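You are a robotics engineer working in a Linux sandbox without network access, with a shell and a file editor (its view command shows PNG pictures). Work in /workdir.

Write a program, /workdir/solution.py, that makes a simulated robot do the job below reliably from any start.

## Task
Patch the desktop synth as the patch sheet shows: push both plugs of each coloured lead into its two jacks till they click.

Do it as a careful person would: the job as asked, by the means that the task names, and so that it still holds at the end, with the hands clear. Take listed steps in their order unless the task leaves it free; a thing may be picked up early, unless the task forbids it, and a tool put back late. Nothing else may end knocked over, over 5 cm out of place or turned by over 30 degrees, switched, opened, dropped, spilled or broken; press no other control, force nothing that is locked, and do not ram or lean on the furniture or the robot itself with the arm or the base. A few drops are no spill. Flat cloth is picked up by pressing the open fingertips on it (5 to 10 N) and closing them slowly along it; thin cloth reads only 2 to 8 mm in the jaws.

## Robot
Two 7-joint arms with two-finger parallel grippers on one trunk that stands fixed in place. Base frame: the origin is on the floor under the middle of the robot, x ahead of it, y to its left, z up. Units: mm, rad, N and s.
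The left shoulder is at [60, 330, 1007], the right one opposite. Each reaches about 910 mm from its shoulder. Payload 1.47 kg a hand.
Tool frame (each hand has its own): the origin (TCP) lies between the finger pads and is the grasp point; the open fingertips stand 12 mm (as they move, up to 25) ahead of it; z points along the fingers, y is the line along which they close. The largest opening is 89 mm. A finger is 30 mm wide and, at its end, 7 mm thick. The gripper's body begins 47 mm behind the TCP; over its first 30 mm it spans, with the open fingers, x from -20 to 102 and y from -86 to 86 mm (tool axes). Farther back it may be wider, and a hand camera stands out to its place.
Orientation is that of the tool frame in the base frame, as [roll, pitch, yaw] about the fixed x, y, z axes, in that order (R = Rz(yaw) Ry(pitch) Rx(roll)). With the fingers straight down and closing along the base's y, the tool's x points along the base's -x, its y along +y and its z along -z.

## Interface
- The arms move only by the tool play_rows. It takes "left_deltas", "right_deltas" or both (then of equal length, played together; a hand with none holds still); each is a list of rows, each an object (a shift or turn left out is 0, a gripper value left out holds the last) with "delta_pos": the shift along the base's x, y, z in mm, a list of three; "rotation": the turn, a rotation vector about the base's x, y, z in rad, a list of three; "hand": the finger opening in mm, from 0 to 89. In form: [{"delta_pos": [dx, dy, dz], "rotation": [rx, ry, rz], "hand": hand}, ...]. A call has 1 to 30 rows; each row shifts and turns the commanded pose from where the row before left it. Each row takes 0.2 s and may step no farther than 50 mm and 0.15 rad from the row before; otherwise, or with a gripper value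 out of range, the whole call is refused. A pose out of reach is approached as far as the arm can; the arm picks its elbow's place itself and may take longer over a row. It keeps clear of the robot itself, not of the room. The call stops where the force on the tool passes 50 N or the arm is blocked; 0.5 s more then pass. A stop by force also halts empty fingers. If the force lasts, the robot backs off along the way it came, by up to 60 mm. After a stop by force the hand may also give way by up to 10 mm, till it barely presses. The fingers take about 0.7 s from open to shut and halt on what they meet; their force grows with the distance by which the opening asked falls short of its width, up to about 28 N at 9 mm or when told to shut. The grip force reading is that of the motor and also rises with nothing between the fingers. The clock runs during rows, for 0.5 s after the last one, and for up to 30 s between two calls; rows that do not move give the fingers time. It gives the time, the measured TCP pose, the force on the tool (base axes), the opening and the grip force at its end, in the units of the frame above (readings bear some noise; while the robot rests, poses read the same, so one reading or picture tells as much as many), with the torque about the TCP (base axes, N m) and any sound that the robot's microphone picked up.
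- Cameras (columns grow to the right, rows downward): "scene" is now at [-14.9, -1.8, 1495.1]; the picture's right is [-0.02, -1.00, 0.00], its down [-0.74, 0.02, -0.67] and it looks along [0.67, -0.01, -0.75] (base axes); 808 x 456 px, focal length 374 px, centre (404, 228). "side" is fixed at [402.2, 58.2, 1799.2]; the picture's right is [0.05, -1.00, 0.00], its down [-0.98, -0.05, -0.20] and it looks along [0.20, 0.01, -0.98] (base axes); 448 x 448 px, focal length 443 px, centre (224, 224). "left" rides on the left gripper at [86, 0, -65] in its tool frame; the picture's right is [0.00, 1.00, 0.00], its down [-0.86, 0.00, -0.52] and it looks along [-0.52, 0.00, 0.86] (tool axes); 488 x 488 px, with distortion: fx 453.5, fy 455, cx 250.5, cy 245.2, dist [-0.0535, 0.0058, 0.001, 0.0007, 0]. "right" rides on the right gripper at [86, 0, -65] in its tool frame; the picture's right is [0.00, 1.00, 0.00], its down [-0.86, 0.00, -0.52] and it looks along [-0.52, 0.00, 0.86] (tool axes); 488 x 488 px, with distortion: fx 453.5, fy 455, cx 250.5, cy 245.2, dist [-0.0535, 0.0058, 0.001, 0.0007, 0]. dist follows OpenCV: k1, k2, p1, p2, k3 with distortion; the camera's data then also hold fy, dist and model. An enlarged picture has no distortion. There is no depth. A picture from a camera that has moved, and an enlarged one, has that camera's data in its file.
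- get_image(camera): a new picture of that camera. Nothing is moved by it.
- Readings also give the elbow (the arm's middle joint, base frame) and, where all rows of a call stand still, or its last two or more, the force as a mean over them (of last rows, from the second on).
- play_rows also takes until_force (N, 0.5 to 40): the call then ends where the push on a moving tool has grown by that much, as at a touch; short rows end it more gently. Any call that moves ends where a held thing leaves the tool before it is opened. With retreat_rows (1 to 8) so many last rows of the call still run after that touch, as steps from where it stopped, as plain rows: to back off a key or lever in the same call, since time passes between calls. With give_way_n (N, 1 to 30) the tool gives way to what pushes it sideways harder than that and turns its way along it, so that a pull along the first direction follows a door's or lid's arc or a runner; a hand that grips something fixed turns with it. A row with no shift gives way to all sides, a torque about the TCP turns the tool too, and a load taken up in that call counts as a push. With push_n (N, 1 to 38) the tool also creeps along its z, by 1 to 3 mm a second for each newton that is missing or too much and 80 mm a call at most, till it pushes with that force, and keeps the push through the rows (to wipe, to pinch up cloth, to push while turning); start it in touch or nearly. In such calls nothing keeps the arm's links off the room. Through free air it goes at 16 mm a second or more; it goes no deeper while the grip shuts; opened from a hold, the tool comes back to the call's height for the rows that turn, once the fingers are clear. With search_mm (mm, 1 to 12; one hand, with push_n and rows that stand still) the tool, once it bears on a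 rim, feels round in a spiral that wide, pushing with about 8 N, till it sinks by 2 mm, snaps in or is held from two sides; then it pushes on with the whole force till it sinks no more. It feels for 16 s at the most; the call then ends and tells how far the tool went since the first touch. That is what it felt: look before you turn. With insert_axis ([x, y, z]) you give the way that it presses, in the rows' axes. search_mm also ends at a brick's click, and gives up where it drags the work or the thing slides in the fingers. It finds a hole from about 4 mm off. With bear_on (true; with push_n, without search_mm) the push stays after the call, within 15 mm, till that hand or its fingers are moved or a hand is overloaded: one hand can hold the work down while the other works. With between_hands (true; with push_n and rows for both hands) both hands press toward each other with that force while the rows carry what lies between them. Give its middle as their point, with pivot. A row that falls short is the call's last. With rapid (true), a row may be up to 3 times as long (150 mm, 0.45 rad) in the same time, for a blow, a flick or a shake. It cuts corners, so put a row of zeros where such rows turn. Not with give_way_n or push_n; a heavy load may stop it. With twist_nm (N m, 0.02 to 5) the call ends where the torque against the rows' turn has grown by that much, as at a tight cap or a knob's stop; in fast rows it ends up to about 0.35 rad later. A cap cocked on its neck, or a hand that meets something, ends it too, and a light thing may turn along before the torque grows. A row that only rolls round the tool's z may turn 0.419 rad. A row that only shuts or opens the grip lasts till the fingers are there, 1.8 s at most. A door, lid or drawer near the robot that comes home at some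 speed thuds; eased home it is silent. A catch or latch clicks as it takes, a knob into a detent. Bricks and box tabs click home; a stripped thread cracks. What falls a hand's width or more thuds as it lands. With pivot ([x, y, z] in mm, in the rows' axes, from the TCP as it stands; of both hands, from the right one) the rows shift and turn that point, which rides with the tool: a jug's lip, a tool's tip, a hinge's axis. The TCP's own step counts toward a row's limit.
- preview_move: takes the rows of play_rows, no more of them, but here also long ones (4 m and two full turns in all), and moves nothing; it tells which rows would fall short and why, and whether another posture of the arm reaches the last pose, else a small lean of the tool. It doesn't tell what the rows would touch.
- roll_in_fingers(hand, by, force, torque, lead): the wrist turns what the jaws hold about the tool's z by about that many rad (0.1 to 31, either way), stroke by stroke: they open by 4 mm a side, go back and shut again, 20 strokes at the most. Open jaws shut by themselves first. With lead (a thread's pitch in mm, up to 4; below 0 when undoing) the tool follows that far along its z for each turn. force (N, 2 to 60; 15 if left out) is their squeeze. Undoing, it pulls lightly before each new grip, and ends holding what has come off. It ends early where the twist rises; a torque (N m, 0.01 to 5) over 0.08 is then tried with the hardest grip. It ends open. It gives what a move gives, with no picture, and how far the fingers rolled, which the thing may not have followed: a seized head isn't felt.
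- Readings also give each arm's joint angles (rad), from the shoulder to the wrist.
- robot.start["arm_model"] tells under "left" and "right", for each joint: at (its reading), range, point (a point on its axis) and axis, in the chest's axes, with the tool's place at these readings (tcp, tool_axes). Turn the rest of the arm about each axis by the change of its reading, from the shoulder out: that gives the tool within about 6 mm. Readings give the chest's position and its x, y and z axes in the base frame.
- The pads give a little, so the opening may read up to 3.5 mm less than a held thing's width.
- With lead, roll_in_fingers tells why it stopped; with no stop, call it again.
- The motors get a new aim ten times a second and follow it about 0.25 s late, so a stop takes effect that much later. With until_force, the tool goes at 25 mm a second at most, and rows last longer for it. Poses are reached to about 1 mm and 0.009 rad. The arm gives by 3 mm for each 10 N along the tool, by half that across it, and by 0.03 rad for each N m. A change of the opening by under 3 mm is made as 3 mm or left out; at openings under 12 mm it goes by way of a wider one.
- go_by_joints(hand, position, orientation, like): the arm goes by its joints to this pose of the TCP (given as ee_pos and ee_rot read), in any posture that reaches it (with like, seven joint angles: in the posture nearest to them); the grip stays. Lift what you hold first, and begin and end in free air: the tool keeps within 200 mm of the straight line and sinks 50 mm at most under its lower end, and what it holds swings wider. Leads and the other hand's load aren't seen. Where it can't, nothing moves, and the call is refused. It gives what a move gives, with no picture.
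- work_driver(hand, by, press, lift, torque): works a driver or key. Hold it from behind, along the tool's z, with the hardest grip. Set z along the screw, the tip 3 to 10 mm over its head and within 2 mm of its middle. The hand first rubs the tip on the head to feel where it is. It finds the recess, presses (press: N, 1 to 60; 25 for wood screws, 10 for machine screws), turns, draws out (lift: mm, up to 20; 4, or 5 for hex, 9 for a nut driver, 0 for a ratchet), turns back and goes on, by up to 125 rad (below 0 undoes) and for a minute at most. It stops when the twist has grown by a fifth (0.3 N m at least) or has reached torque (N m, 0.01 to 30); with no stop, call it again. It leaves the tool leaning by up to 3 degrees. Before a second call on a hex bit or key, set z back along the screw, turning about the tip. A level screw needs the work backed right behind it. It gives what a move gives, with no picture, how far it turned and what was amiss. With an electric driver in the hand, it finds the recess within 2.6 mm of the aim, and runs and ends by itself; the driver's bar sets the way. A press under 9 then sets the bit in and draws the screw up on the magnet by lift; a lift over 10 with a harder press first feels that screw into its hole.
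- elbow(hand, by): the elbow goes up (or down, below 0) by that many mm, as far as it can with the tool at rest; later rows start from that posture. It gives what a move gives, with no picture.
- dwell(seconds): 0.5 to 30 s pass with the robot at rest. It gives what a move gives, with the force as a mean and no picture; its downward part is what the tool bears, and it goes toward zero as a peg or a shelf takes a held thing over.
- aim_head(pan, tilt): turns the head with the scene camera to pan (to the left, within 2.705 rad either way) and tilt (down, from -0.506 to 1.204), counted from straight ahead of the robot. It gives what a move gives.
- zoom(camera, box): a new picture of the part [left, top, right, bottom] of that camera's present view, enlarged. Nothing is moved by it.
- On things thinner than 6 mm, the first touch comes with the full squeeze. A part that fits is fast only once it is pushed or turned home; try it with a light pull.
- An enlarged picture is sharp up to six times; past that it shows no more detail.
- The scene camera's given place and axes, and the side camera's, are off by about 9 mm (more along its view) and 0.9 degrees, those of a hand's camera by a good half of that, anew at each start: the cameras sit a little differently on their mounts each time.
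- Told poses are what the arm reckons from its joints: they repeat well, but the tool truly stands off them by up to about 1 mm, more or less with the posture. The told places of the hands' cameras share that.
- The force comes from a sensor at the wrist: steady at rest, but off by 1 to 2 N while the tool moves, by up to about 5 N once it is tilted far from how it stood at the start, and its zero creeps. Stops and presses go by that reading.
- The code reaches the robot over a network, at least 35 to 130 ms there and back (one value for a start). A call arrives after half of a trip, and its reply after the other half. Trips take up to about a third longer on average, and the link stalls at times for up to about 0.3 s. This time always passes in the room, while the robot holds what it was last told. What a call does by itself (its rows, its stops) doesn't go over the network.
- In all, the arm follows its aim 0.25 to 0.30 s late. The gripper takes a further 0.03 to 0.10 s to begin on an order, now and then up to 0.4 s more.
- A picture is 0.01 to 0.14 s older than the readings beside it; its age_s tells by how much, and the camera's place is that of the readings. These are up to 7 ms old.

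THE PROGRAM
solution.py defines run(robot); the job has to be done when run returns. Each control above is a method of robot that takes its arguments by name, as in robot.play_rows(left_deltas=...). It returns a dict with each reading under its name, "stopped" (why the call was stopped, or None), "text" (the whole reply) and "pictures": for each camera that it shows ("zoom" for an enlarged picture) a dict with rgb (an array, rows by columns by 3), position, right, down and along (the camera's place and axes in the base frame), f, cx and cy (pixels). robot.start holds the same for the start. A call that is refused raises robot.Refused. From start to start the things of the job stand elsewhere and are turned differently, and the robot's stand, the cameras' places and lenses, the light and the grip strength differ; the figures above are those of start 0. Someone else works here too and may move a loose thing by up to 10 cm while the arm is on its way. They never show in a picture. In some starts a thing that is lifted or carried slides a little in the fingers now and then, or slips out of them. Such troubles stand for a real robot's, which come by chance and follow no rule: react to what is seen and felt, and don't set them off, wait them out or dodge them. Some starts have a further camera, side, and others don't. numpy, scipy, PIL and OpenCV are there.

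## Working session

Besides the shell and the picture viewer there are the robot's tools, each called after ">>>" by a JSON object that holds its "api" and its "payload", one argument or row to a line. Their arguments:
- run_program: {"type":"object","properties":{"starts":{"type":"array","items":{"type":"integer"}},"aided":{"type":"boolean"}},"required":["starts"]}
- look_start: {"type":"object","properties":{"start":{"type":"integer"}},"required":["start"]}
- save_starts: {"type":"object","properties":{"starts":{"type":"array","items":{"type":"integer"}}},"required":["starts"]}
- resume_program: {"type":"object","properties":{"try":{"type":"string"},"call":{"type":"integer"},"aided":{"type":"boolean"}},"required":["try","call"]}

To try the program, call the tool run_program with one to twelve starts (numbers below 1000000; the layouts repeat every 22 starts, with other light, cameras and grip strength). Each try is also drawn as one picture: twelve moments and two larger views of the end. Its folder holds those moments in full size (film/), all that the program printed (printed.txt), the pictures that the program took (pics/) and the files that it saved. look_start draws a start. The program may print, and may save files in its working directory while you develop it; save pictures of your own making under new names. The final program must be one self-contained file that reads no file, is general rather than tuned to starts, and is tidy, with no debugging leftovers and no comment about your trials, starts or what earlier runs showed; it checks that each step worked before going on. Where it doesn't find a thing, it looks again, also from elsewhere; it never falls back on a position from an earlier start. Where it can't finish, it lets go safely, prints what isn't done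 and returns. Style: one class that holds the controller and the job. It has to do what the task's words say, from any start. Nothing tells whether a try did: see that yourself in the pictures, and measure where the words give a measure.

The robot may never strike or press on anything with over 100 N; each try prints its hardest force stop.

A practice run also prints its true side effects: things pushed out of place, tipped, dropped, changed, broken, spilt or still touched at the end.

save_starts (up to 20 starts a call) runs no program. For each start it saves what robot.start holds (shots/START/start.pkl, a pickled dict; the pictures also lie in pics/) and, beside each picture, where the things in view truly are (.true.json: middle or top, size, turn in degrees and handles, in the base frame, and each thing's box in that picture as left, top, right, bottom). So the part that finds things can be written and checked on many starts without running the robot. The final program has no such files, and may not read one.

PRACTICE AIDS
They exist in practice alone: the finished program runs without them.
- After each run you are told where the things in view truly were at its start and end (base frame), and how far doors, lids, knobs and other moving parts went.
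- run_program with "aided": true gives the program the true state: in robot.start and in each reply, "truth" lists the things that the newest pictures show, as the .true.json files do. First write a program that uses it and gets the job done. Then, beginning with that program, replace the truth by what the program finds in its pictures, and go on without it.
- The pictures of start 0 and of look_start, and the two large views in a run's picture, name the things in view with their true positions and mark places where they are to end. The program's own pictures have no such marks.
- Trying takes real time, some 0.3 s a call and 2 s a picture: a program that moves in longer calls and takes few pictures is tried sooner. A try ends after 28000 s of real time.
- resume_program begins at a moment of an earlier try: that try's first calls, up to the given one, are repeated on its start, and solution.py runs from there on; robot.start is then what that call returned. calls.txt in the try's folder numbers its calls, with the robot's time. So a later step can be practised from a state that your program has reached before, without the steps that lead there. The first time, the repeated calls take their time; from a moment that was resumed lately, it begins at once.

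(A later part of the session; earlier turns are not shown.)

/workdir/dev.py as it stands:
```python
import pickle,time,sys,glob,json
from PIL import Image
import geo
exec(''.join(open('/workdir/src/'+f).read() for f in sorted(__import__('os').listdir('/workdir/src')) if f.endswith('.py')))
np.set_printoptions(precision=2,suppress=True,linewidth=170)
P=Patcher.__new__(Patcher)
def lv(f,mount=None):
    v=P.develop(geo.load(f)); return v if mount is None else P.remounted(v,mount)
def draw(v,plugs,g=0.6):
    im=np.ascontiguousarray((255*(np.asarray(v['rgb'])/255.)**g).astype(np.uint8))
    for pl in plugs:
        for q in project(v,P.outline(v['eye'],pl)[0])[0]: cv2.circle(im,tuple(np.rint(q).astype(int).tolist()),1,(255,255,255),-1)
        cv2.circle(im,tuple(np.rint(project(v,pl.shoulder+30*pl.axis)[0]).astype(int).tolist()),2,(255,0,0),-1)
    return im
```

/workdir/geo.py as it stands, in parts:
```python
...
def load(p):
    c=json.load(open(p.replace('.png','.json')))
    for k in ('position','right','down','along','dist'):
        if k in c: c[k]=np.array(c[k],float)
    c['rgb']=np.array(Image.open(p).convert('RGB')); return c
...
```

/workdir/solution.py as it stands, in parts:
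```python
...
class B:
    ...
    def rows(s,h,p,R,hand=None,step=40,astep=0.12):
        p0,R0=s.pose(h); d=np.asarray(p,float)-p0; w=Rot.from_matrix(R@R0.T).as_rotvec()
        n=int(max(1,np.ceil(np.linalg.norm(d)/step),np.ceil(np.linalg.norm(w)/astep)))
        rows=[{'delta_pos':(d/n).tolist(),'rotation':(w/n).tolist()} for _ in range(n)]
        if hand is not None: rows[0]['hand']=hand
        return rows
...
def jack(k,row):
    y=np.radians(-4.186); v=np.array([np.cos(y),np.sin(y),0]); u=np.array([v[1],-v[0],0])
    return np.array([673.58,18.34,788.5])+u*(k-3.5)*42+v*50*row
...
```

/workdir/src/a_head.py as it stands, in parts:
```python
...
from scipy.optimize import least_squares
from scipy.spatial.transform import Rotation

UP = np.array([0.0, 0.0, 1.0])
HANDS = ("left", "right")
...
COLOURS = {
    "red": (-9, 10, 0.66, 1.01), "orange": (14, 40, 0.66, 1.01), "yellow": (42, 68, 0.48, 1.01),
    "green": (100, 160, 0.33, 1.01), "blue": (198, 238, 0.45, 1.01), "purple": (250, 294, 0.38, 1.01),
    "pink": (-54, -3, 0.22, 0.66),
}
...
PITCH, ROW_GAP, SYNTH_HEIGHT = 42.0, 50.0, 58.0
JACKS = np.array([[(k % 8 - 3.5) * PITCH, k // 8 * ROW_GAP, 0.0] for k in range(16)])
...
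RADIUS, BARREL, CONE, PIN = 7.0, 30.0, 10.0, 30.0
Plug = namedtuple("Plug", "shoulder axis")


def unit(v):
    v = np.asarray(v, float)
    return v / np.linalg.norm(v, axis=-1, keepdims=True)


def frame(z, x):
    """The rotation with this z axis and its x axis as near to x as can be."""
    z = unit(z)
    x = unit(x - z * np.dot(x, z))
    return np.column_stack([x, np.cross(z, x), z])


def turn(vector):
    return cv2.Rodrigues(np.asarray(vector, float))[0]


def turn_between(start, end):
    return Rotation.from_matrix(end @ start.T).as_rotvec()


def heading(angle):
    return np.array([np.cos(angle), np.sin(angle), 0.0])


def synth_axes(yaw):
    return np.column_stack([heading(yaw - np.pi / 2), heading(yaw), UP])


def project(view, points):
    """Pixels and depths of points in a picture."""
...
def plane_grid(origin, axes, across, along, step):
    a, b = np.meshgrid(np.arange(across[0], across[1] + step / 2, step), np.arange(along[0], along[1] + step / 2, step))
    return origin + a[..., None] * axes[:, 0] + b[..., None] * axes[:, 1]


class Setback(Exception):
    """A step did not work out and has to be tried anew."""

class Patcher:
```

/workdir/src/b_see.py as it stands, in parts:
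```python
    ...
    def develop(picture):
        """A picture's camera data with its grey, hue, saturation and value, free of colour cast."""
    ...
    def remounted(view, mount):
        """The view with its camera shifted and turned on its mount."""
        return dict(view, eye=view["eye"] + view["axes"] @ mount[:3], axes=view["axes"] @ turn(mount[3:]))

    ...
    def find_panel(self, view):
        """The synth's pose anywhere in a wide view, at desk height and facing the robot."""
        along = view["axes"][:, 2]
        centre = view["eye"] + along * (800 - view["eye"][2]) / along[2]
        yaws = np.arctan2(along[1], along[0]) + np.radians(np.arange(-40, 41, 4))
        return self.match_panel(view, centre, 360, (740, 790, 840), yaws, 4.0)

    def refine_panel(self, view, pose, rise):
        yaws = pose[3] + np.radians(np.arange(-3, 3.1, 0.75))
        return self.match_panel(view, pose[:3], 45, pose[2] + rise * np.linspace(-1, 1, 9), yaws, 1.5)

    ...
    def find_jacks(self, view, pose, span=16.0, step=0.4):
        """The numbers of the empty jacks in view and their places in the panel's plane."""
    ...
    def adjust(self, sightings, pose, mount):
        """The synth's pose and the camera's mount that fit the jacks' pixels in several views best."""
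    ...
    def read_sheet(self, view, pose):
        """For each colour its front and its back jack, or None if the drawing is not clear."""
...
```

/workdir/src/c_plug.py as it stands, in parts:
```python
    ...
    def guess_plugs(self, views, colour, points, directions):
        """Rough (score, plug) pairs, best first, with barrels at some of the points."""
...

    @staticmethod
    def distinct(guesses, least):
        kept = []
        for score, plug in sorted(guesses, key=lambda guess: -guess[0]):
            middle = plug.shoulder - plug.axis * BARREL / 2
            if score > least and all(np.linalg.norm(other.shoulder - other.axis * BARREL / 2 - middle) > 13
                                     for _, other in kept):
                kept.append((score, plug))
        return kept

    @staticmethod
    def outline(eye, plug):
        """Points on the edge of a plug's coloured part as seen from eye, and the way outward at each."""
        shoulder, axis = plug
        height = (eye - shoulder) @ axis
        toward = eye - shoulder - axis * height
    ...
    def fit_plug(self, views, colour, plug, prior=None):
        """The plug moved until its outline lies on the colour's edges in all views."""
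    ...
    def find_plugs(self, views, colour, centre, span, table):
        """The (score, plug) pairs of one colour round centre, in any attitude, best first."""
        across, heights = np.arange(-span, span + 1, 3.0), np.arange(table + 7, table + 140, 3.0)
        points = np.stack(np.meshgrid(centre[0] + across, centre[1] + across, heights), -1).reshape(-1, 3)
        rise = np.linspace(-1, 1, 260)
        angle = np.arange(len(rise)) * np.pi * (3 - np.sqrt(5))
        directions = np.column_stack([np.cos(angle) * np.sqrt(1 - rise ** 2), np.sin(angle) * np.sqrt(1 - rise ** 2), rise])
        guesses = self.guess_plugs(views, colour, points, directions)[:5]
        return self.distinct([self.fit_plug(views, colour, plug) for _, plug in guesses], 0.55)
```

View /workdir/v/a.png

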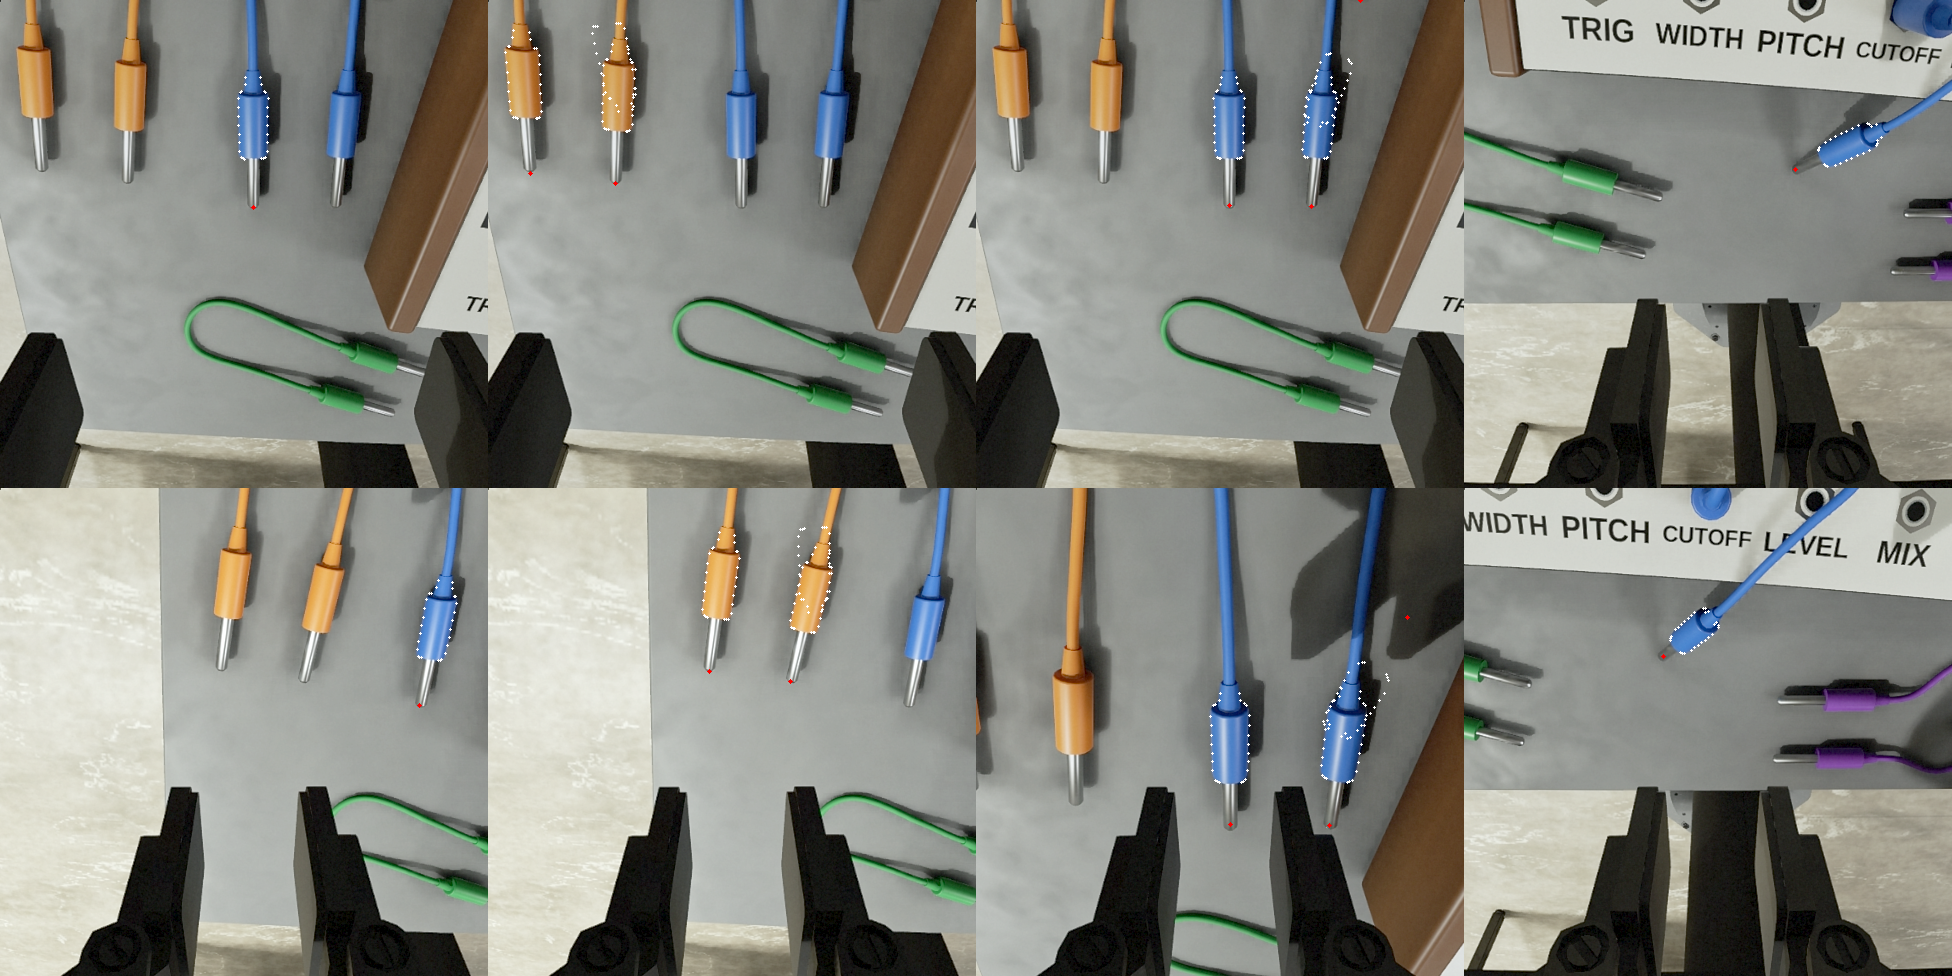

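```bash
cd /workdir/src && python3 - <<'EOF'
s=open('c_plug.py').read()
a=s.index('    @staticmethod\n    def distinct'); b=s.index('    @staticmethod\n    def outline')
s=s[:a]+'''    @staticmethod
    def spine(plug, start=-BARREL - CONE, end=PIN):
        """Points along a plug's axis."""
        return plug.shoulder + np.arange(start, end + 0.1, 2.5)[:, None] * plug.axis

    def distinct(self, guesses, least):
        """The guesses that score at least that and do not run through a better one."""
        kept = []
        for score, plug in sorted(guesses, key=lambda guess: -guess[0]):
            body = self.spine(plug, -BARREL, 0)
            if score > least and all(cdist(body, self.spine(other, end=0)).min() > 9 for _, other in kept):
                kept.append((score, plug))
        return kept

'''+s[b:]
s=s.replace('''        return self.distinct([self.fit_plug(views, colour, plug) for _, plug in guesses], 0.55)
''','''        return self.distinct([self.fit_resting(views, colour, plug, table) for _, plug in guesses], 0.6)

    def fit_resting(self, views, colour, plug, table):
        """As fit_plug, knowing that a barrel that touches the table all along lies level."""
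        score, plug = self.fit_plug(views, colour, plug)
        if (plug.shoulder - plug.axis * BARREL / 2)[2] < table + RADIUS + 2 and abs(plug.axis[2]) < 0.2:
            return self.fit_plug(views, colour, plug, lambda level: level.axis[2:] * 600)
        return score, plug
''')
open('c_plug.py','w').write(s)
s=open('a_head.py').read()
s=s.replace('from scipy.spatial.transform','from scipy.spatial.distance import cdist\nfrom scipy.spatial.transform')
s=s.replace('''Plug = namedtuple("Plug", "shoulder axis")
''','''Plug = namedtuple("Plug", "shoulder axis")

# The hand in its own axes (mm).
FINGER_TIP, FINGER_HALF, OPEN, AJAR = 25.0, 15.0, 89.0, 24.0
CAMERA_EYE = np.array([86.0, 0.0, -65.0])
CAMERA_AXES = np.column_stack([[0, 1, 0], [-0.8567, 0, -0.5158], [-0.5158, 0, 0.8567]])

# A way to take a plug: the tool's pose, the side it comes from and the plug in the tool's axes.
Grasp = namedtuple("Grasp", "position rotation side held")
''')
s=s.replace('''class Patcher:
''','''class Patcher:
    """Drives the robot and does the job: each lead goes to its front jack first, then to its back jack."""

    def __init__(self, robot):
        self.robot = robot
        self.state = robot.start
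        self.models = robot.start["arm_model"]
        self.pan = robot.start["head pan, tilt"][0]
        self.aim = {hand: self.pose(hand) for hand in HANDS}
        self.mounts = {hand: np.zeros(6) for hand in HANDS}
        self.hull = self.tool_hull()
        self.hand = None          # the arm at work; the other one is parked
        self.held = None          # the plug in its fingers, in the tool's axes
        self.synth = None         # [x, y, z, yaw] of the synth's front row
        self.synth_by_hand = {}   # the same as each arm measures it
        self.free_width = (-300.0, 300.0)
        self.patch = {}
        self.loose = {}           # for each colour its loose plugs as last seen
        self.seated = set()

''')
open('a_head.py','w').write(s)
EOF
cat > d_arm.py <<'EOF'
    # ---- the arm's kinematics and the room it has ----

    def forward(self, hand, joints):
        """The tool's position and rotation and the joints' points and axes at these angles."""
        model = self.models[hand]
        rotation, shift, points, axes = np.eye(3), np.array(self.state["chest position"], float), [], []
        for point, axis, angle in zip(np.array(model["point"]), unit(model["axis"]), joints - np.array(model["at"])):
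            points.append(rotation @ point + shift)
            axes.append(rotation @ axis)
            rotation = rotation @ turn(axis * angle)
            shift = points[-1] - rotation @ point
        return rotation @ model["tcp"] + shift, rotation @ model["tool_axes"], np.array(points), np.array(axes)

    def shoulder(self, hand):
        return np.add(self.state["chest position"], self.models[hand]["point"][0])

    def posture(self, hand, position, rotation):
        """Elbow-up joint angles for a tool pose, well within their ranges, or None."""
        low, high = np.array(self.models[hand]["range"]).T + [[0.15], [-0.15]]
        low[3] = 0.72
        wrist = position - rotation[:, 2] * 247 - self.shoulder(hand)
        if np.linalg.norm(wrist) > 720:
            return None
        bearing = np.arctan2(wrist[1], wrist[0])
        pitch = np.arctan2(rotation[:, 2] @ heading(bearing), -rotation[2, 2])
        joints = np.array([bearing * self.models[hand]["axis"][0][2], 0.5, 0, 1.5, 0, 1.0 - pitch, 0])
        _, rest, _, axes = self.forward(hand, joints)
        joints[6] = np.arctan2(np.cross(rest[:, 0], rotation[:, 0]) @ axes[6], rest[:, 0] @ rotation[:, 0])
        for _ in range(40):
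            joints = np.clip(joints, low, high)
            now, turned, points, axes = self.forward(hand, joints)
            error = np.append((position - now) / 300, turn_between(turned, rotation))
            if np.linalg.norm(error) < 2e-3:
                return joints if abs(joints[2]) < 0.9 else None
            slopes = np.vstack([np.cross(axes, now - points).T / 300, axes.T])
            weights = np.array([1, 1, 0.25, 1, 1, 1, 1]) * np.where((joints <= low) | (joints >= high), 0.05, 1)
            change = weights * (slopes.T @ np.linalg.solve((slopes * weights) @ slopes.T + 1e-3 * np.eye(6), error))
            joints = joints + change * min(1, 0.3 / abs(change).max())
        return None

    @staticmethod
    def tool_hull():
        """Points on the hand with its fingers ajar; the first eight are the corners of the fingertips."""
        inner = AJAR / 2
        slices = [(FINGER_TIP, 15, inner + 7), (17, 15, inner + 13), (5, 15, inner + 13), (-10, 15, inner + 14),
                  (-22, 13, inner + 19), (-33, 12, 48), (-45, 12, 65), (-60, 12, 62), (-47, 20, 45), (-60, 25, 52),
                  (-80, 31, 52), (-110, 38, 52), (-150, 38, 46), (-175, 36, 52)]
        points = [(x, y, FINGER_TIP) for x in (-15, 15) for y in (-inner - 7, -inner, inner, inner + 7)]
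        for z, half, width in slices[1:]:
            points += [(x, y, z) for x in (-half, half) for y in np.linspace(-width, width, 2 + int(width // 6))
                       if abs(y) >= inner or z < -20]
        points += [(x, y, z) for x, z in ((79, -81), (99, -68), (113, -90), (93, -102)) for y in (-14, 0, 14)]
        points += [(45 * np.cos(a), 45 * np.sin(a), z) for a in np.arange(8) * np.pi / 4 for z in (-210, -250)]
        return np.array(points, float)

    def place(self, local):
        """Base-frame position of a point given in the synth's axes."""
        return self.synth[:3] + np.asarray(local, float) @ synth_axes(self.synth[3]).T

    def local(self, points):
        return (points - self.synth[:3]) @ synth_axes(self.synth[3])

    @property
    def table(self):
        return self.synth[2] - SYNTH_HEIGHT

    def clearances(self, points):
        """Each point's distance from the table, the synth, its plugs, the sheet and what may flank the table."""
        far = 2000
        left, right = self.free_width
        blocks = [(-196, 196, -37, 135, 2), (-162, 162, 91, 117, 21), (-260, 260, 150, far, 400),
                  (-far, left, -260, far, 85), (right, far, -260, far, 85)]
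        for u, v, _ in JACKS[sorted(self.seated)]:
            blocks += [(u - 8, u + 8, v - 8, v + 8, 31), (u - 4, u + 4, v - 4, v + 4, 40)]
        u0, u1, v0, v1, top = np.array(blocks, float).T
        u, v, w = np.moveaxis(self.local(points)[..., None], -2, 0)
        gaps = np.stack([np.maximum(u0 - u, u - u1), np.maximum(v0 - v, v - v1), w - top])
        distance = np.linalg.norm(np.maximum(gaps, 0), axis=0) + np.minimum(gaps.max(0), 0)
        return np.minimum(distance.min(-1), w[..., 0] + SYNTH_HEIGHT)

    def room(self, position, rotation, skip=0):
        """The hand's clearance at a pose, leaving out the first points of its hull."""
        return self.clearances(position + self.hull[skip:] @ rotation.T).min()

    def wrist_room(self, hand, joints):
        _, _, points, axes = self.forward(hand, joints)
        return self.clearances(points[5] + np.outer([-25, 0, 25], axes[5])).min() - 42

    def reaches(self, hand, position, rotation):
        joints = self.posture(hand, position, rotation)
        return joints is not None and self.wrist_room(hand, joints) > 4

    # ---- moving ----

    def pose(self, hand):
        rotation = Rotation.from_euler("xyz", self.state[hand + "_ee_rot"]).as_matrix()
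        return np.array(self.state[hand + "_ee_pos"], float), rotation

    def joints(self, hand):
        return np.array(self.state[hand + "_joint angles"], float)

    def force(self):
        return np.array(self.state[self.hand + "_wrist_force"], float)

    def width(self):
        return self.state[self.hand + "_width"]

    def play(self, path, step=40.0, opening=None, hand=None, **options):
        """Moves through (position, rotation) poses; True if nothing stopped the hand on the way."""
        hand = hand or self.hand
        (position, rotation), rows = self.aim[hand], []
        for goal, turned in path:
            shift, spin = goal - position, turn_between(rotation, turned)
            count = int(max(1, np.ceil(np.linalg.norm(shift) / step), np.ceil(np.linalg.norm(spin) / 0.12)))
            rows += [{"delta_pos": (shift / count).tolist(), "rotation": (spin / count).tolist()} for _ in range(count)]
            position, rotation = goal, turned
        if opening is not None:
            rows[0]["hand"] = opening
        self.heard = ""
        for first in range(0, len(rows), 30):
            self.state = self.robot.play_rows(**{hand + "_deltas": rows[first:first + 30]}, **options)
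            self.heard += "".join(line for line in self.state["text"].splitlines() if line.startswith("heard"))
            self.trace(hand, position, len(rows), options)  #dbg
            if self.state["stopped"] or "out of reach" in self.state["text"]:
                self.aim[hand] = self.pose(hand)
                return False
        self.aim[hand] = position, rotation
        return True

    def move(self, position, rotation=None, **options):
        return self.play([(position, self.aim[self.hand][1] if rotation is None else rotation)], **options)

    def shift(self, offset, **options):
        return self.move(self.aim[self.hand][0] + offset, **options)

    def grip(self, opening):
        self.state = self.robot.play_rows(**{self.hand + "_deltas": [{"hand": opening}]})

    def swing(self, hand, position, rotation, joints):
        """Goes to a pose by the joints."""
        orientation = Rotation.from_matrix(rotation).as_euler("xyz").tolist()
        try:
            self.state = self.robot.go_by_joints(hand=hand, position=position.tolist(), orientation=orientation,
                                                 like=joints.tolist())
        except self.robot.Refused as refusal:
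            raise Setback(f"the {hand} arm cannot get there: {refusal}")
        self.trace(hand, position, 0, "joints")  #dbg
        stopped = self.state["stopped"] or np.linalg.norm(self.pose(hand)[0] - position) > 8
        self.aim[hand] = self.pose(hand) if stopped else (position, rotation)
        if stopped:
            raise Setback(f"the {hand} arm was stopped on its way")

    def travel(self, position, rotation, opening=None):
        """Takes the empty hand to a pose in free air, over whatever lies between."""
        hand = self.hand
        here, turned = self.aim[hand]
        for floor in self.table + np.array([0, 120, 160, 200, 250, 300]):
            start, end = (p + UP * max(0, floor - p[2]) for p in (here, position))
            first, last = self.posture(hand, start, turned), self.posture(hand, end, rotation)
            first = self.joints(hand) if first is None or start[2] == here[2] else first
            if last is None:
                continue
            ends = min(self.room(start, turned), self.room(end, rotation))
            way = min(self.room(*self.forward(hand, first + (last - first) * t)[:2]) for t in np.linspace(0, 1, 12))
            if way > 60 or way > max(ends - 3, 25) and np.linalg.norm(end - start) < 120:
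                break
        else:
            raise Setback("there is no free way for the arm")
        if start[2] > here[2] + 1 and not self.move(start):
            self.shift(-turned[:, 2] * 40)
        self.swing(hand, end, rotation, last)
        if (opening is not None and abs(opening - self.width()) > 3) or end[2] > position[2]:
            if not self.play([(position, rotation)] * 3, opening=opening):
                raise Setback("the hand was stopped on its way down")

    def parking(self, hand):
        bearing = self.pan + (0.6 if hand == "left" else -0.6)
        position = self.shoulder(hand) + heading(bearing) * 370 + UP * 90
        return position, frame(-UP, heading(bearing))

    def use(self, hand):
        """Makes this the arm at work (None for neither) and parks the other one."""
        if self.hand not in (None, hand):
            self.travel(*self.parking(self.hand))
        self.hand = hand
        if hand is not None:
            if hand not in self.synth_by_hand:
                self.calibrate()
            self.synth = self.synth_by_hand[hand]

    # ---- looking ----

    def picture(self):
        """A picture from the working hand's camera."""
        picture = self.robot.get_image(camera=self.hand)["pictures"][self.hand]
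        return self.remounted(self.develop(picture), self.mounts[self.hand])

    def head_picture(self, points=None):
        """A picture from the head camera, enlarged to these points if there are any."""
        view = self.develop(self.robot.get_image(camera="scene")["pictures"]["scene"])
        if points is None:
            return view
        pixels, size = project(view, points)[0], np.array(view["grey"].shape[::-1])
        corner = np.clip(pixels.min(0), 0, size - 40)
        box = np.append(corner, np.clip(pixels.max(0), corner + 40, size))
        return self.develop(self.robot.zoom(camera="scene", box=box.astype(int).tolist())["pictures"]["zoom"])

    def viewpoint(self, hand, target, distance, ahead, aside, twist=0.0):
        """A reachable tool pose from which the camera sees target, slanted by these angles (degrees)."""
        reach = target - self.shoulder(hand)
        bearing = np.arctan2(reach[1], reach[0]) + np.radians(twist)
        for more, farther in ((0, 0), (12, 0), (0, 50), (12, 50), (24, 30), (24, 90), (36, 90), (-15, 60)):
            slant = np.radians([ahead + more, aside])
            along = unit(-UP + np.tan(slant[0]) * heading(bearing) + np.tan(slant[1]) * heading(bearing + np.pi / 2))
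            rotation = frame(along, heading(bearing - np.pi / 2)) @ CAMERA_AXES.T
            rotation = frame(rotation[:, 2], rotation[:, 0])
            position = target - along * (distance + farther) - rotation @ CAMERA_EYE
            if self.room(position, rotation) > 45 and self.reaches(hand, position, rotation):
                return position, rotation
        return None

    def look(self, target, distance, ahead, aside, twist=0.0):
        pose = self.viewpoint(self.hand, target, distance, ahead, aside, twist)
        if pose is None:
            return None
        self.travel(*pose, opening=OPEN)
        return self.picture()

    def calibrate(self):
        """Measures the synth's pose with the working arm, and its camera's mount along with that."""
        hand = self.hand
        for ahead in (25, 10, 40):
            view = self.look(self.place([0, 35, 0]), 420, ahead, 0)
            score, pose = self.refine_panel(view, self.synth, 32) if view else (0, None)
            if score > 0.6:
                break
        else:
            raise Setback(f"the {hand} camera does not see the synth")
        self.synth, sightings = pose, []
        stations = [None, (0, 280, 20, 0, 0), (-70, 230, 15, 15, 35), (70, 230, 15, -15, -35), (60, 200, 50, 0, 0),
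                    (-60, 200, 50, 0, 0), (0, 240, 30, -20, 25), (0, 240, 30, 20, -25), (0, 300, 35, 0, 0)]
        for station in stations:
            view = view if station is None else self.look(self.place([station[0], 20, 0]), *station[1:])
            numbers, places = self.find_jacks(view, self.synth) if view else ([], None)
            if len(numbers) < 3:
                continue
            plain = dict(view, axes=view["axes"] @ turn(self.mounts[hand][3:]).T)
            plain["eye"] = view["eye"] - plain["axes"] @ self.mounts[hand][:3]
            sightings.append((plain, numbers, project(view, places)[0]))
            pose, mount, misfit = self.adjust(sightings, self.synth, self.mounts[hand])
            self.log("jacks", len(numbers), pose, mount, misfit)  #dbg
            if len(sightings) > 1:
                self.synth, self.mounts[hand] = pose, mount
            if len(sightings) >= 6:
                break
        if len(sightings) < 3 or misfit > 1.5:
            raise Setback(f"the {hand} camera does not make out the jacks")
        self.synth_by_hand[hand] = self.synth

    def find_synth(self):
        """Finds the synth with the head camera, turning the head if need be."""
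        tilt = self.state["head pan, tilt"][1]
        for offset in (0, 0.3, -0.3, 0.7, -0.7):
            if offset:
                self.state = self.robot.aim_head(pan=self.pan + offset, tilt=tilt)
            score, pose = self.find_panel(self.head_picture())
            if score > 0.6:
                self.synth = pose
                close = self.head_picture(self.place([(u, v, 0) for u in (-260, 260) for v in (-90, 190)]))
                score, self.synth = self.refine_panel(close, pose, 40)
                self.log("synth", score, self.synth)  #dbg
                if score > 0.7:
                    return
        raise Setback("the synth was not found")

    def find_patch(self):
        """Reads the sheet with the head camera, or else with a hand's."""
        patch = self.read_sheet(self.head_picture(self.place([(u, 200, w) for u in (-260, 260) for w in (20, 340)])), self.synth)
        for aside in (0, 70, -70):
            if patch is None:
                self.use(self.nearer_hand(self.synth[:3]))
                sight = unit(self.place([0, 200, 170]) - self.place([aside, -150, 330]))
                rotation = frame(sight, synth_axes(self.synth[3])[:, 0]) @ CAMERA_AXES.T
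                self.travel(self.place([aside, -150, 330]) - rotation @ CAMERA_EYE, frame(rotation[:, 2], rotation[:, 0]), OPEN)
                patch = self.read_sheet(self.picture(), self.synth)
        if patch is None:
            raise Setback("the patch sheet could not be read")
        self.patch = patch
        self.log("patch", patch)  #dbg

    def survey(self):
        """Notes roughly where the plugs lie on the table, as far as the head camera sees them."""
        height = RADIUS - SYNTH_HEIGHT
        view = self.head_picture(self.place([(u, v, height) for u in (-470, 470) for v in (-220, 220)]))
        grid = plane_grid(np.array([0, 0, height]), np.eye(3), (-460, 460), (-210, 210), 2.0).reshape(-1, 3)
        points = self.place(grid[(abs(grid[:, 0]) > 200) | (grid[:, 1] < -40)])
        directions = np.array([heading(angle) for angle in np.arange(36) * np.pi / 18])
        for colour in COLOURS:
            guesses = self.guess_plugs([view], colour, points, directions)
            self.loose[colour] = [plug for score, plug in guesses if score > 0.62][:2]
            self.log("survey", colour, [(round(s, 2), self.local(p.shoulder).round()) for s, p in guesses[:4]])  #dbg
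        across = [self.local(plug.shoulder)[0] for plugs in self.loose.values() for plug in plugs]
        self.free_width = (min(across + [-300]) - 45, max(across + [300]) + 45)

    def nearer_hand(self, point):
        return min(HANDS, key=lambda hand: np.linalg.norm(point - self.shoulder(hand)))

EOF
cat > y_dbg.py <<'EOF'
    def log(self, *items):  #dbg
        np.set_printoptions(precision=2, suppress=True, linewidth=200)  #dbg
        print("%7.1f" % self.state["time_s"], *[round(float(i), 2) if isinstance(i, (float, np.floating)) else i for i in items])  #dbg
  #dbg
    def trace(self, hand, goal, rows, options):  #dbg
        notes = [l[:170] for l in self.state["text"].splitlines() if not l.startswith(("time_s", "left_", "right_", "chest", "head pan", "stopped in row", "stops so far"))]  #dbg
        if TRACE or notes or (self.state["stopped"] and "until_force" not in options):  #dbg
            self.log("   .", hand[0], rows, options, "off", self.pose(hand)[0] - goal, "F", self.state[hand + "_wrist_force"], "q", self.joints(hand), (self.state["stopped"] or "")[:90], notes)  #dbg
  #dbg
EOF
cat > z_run.py <<'EOF'
TRACE = True  #dbg
def run(robot):
    p = Patcher(robot)
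    for hand in HANDS:
        position, rotation = p.parking(hand)
        p.swing(hand, position, rotation, p.posture(hand, position, rotation))
    p.find_synth()
    p.find_patch()
    p.use(p.nearer_hand(p.synth[:3]))
    p.use(None)
    p.survey()
EOF
cd /workdir; cat > build.sh <<'EOF'
#!/bin/bash
# dev build keeps the #dbg lines; "final" strips them
cd /workdir
if [ "$1" = final ]; then cat src/*.py | grep -v '#dbg$' > solution.py; else cat src/*.py > solution.py; fi
python3 -m py_compile solution.py
EOF
chmod +x build.sh; ./build.sh; cat > t.py <<'EOF'
from dev import *
class R: start=pickle.load(open('shots/0/start.pkl','rb'))
p=Patcher(R); p.synth=np.array([673.6,18.3,788.7,-0.073])
for h in HANDS:
    t=time.time(); print(p.posture(h,*p.parking(h)),time.time()-t)
    for st in [(0,420,25,0,0),(0, 280, 20, 0, 0), (-70, 230, 15, 15, 35), (70, 230, 15, -15, -35), (60, 200, 50, 0, 0),(-60, 200, 50, 0, 0)]:
        v=p.viewpoint(h,p.place([st[0],20,0]),*st[1:]); print(st,v and (v[0],p.posture(h,*v),p.room(*v)))
v=lv('runs/009_start0/pics/027_left.png'); print(p.read_sheet(v,p.synth))
v=lv('runs/009_start0/pics/005_scene.png'); print(p.read_sheet(v,p.synth))
EOF
python3 t.py
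```

```text
[-0.58 -0.36 -0.    2.03  0.    1.47 -0.  ] 0.0024025440216064453
(0, 420, 25, 0, 0) (array([ 539.7 ,   92.87, 1061.71]), array([ 0.46, -0.25, -0.  ,  2.54,  0.  , -0.13, -0.  ]), np.float64(254.85338482166378))
(0, 280, 20, 0, 0) (array([604.55,  60.83, 944.07]), array([ 0.46,  0.21,  0.  ,  2.34, -0.  , -0.3 ,  0.  ]), np.float64(127.34618088685029))
(-70, 230, 15, 15, 35) (array([637.43,  37.64, 899.83]), array([ 0.86,  0.53, -0.24,  1.73, -0.97,  0.83,  1.55]), np.float64(77.28117368115898))
(70, 230, 15, -15, -35) (array([689.66,  25.44, 899.83]), array([ 0.09,  0.69,  0.24,  1.48,  0.88,  0.84, -1.43]), np.float64(77.28117368115898))
(60, 200, 50, 0, 0) (array([568.15,  28.74, 854.33]), array([ 0.53,  0.85, -0.  ,  2.28, -0.  , -1.41,  0.  ]), np.float64(60.445187838533954))
(-60, 200, 50, 0, 0) (array([582.08, 122.67, 896.7 ]), array([ 0.38,  0.43,  0.  ,  2.54, -0.  , -0.98,  0.  ]), np.float64(91.44938042484168))
[-0.62 -0.36  0.    2.03  0.    1.47 -0.  ] 0.001333475112915039
(0, 420, 25, 0, 0) (array([ 543.04,  -65.59, 1061.71]), array([ 0.5 , -0.19, -0.  ,  2.49,  0.  , -0.13, -0.  ]), np.float64(238.09771353559182))
(0, 280, 20, 0, 0) (array([606.47, -30.85, 944.07]), array([ 0.5 ,  0.25,  0.  ,  2.28, -0.  , -0.28, -0.  ]), np.float64(126.22027015008477))
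(-70, 230, 15, 15, 35) (array([702.3 ,   8.32, 899.83]), array([ 0.14,  0.79,  0.24,  1.33,  0.82,  0.87, -1.36]), np.float64(55.93933140323746))
(70, 230, 15, -15, -35) (array([624.78,  -7.17, 899.83]), array([ 0.91,  0.54, -0.24,  1.71, -0.97,  0.83,  1.54]), np.float64(77.28117368115898))
(60, 200, 50, 0, 0) (array([575.79, -94.75, 896.7 ]), array([ 0.43,  0.44,  0.  ,  2.52, -0.  , -0.97, -0.  ]), np.float64(79.39381184769516))
(-60, 200, 50, 0, 0) (array([579.31,   1.04, 854.33]), array([ 0.57,  0.88,  0.  ,  2.19, -0.  , -1.34, -0.  ]), np.float64(52.15617392288482))
{'red': (2, 8), 'orange': (0, 9), 'yellow': (1, 10), 'green': (5, 12), 'blue': (3, 14), 'purple': (7, 13), 'pink': (6, 15)}
None
```

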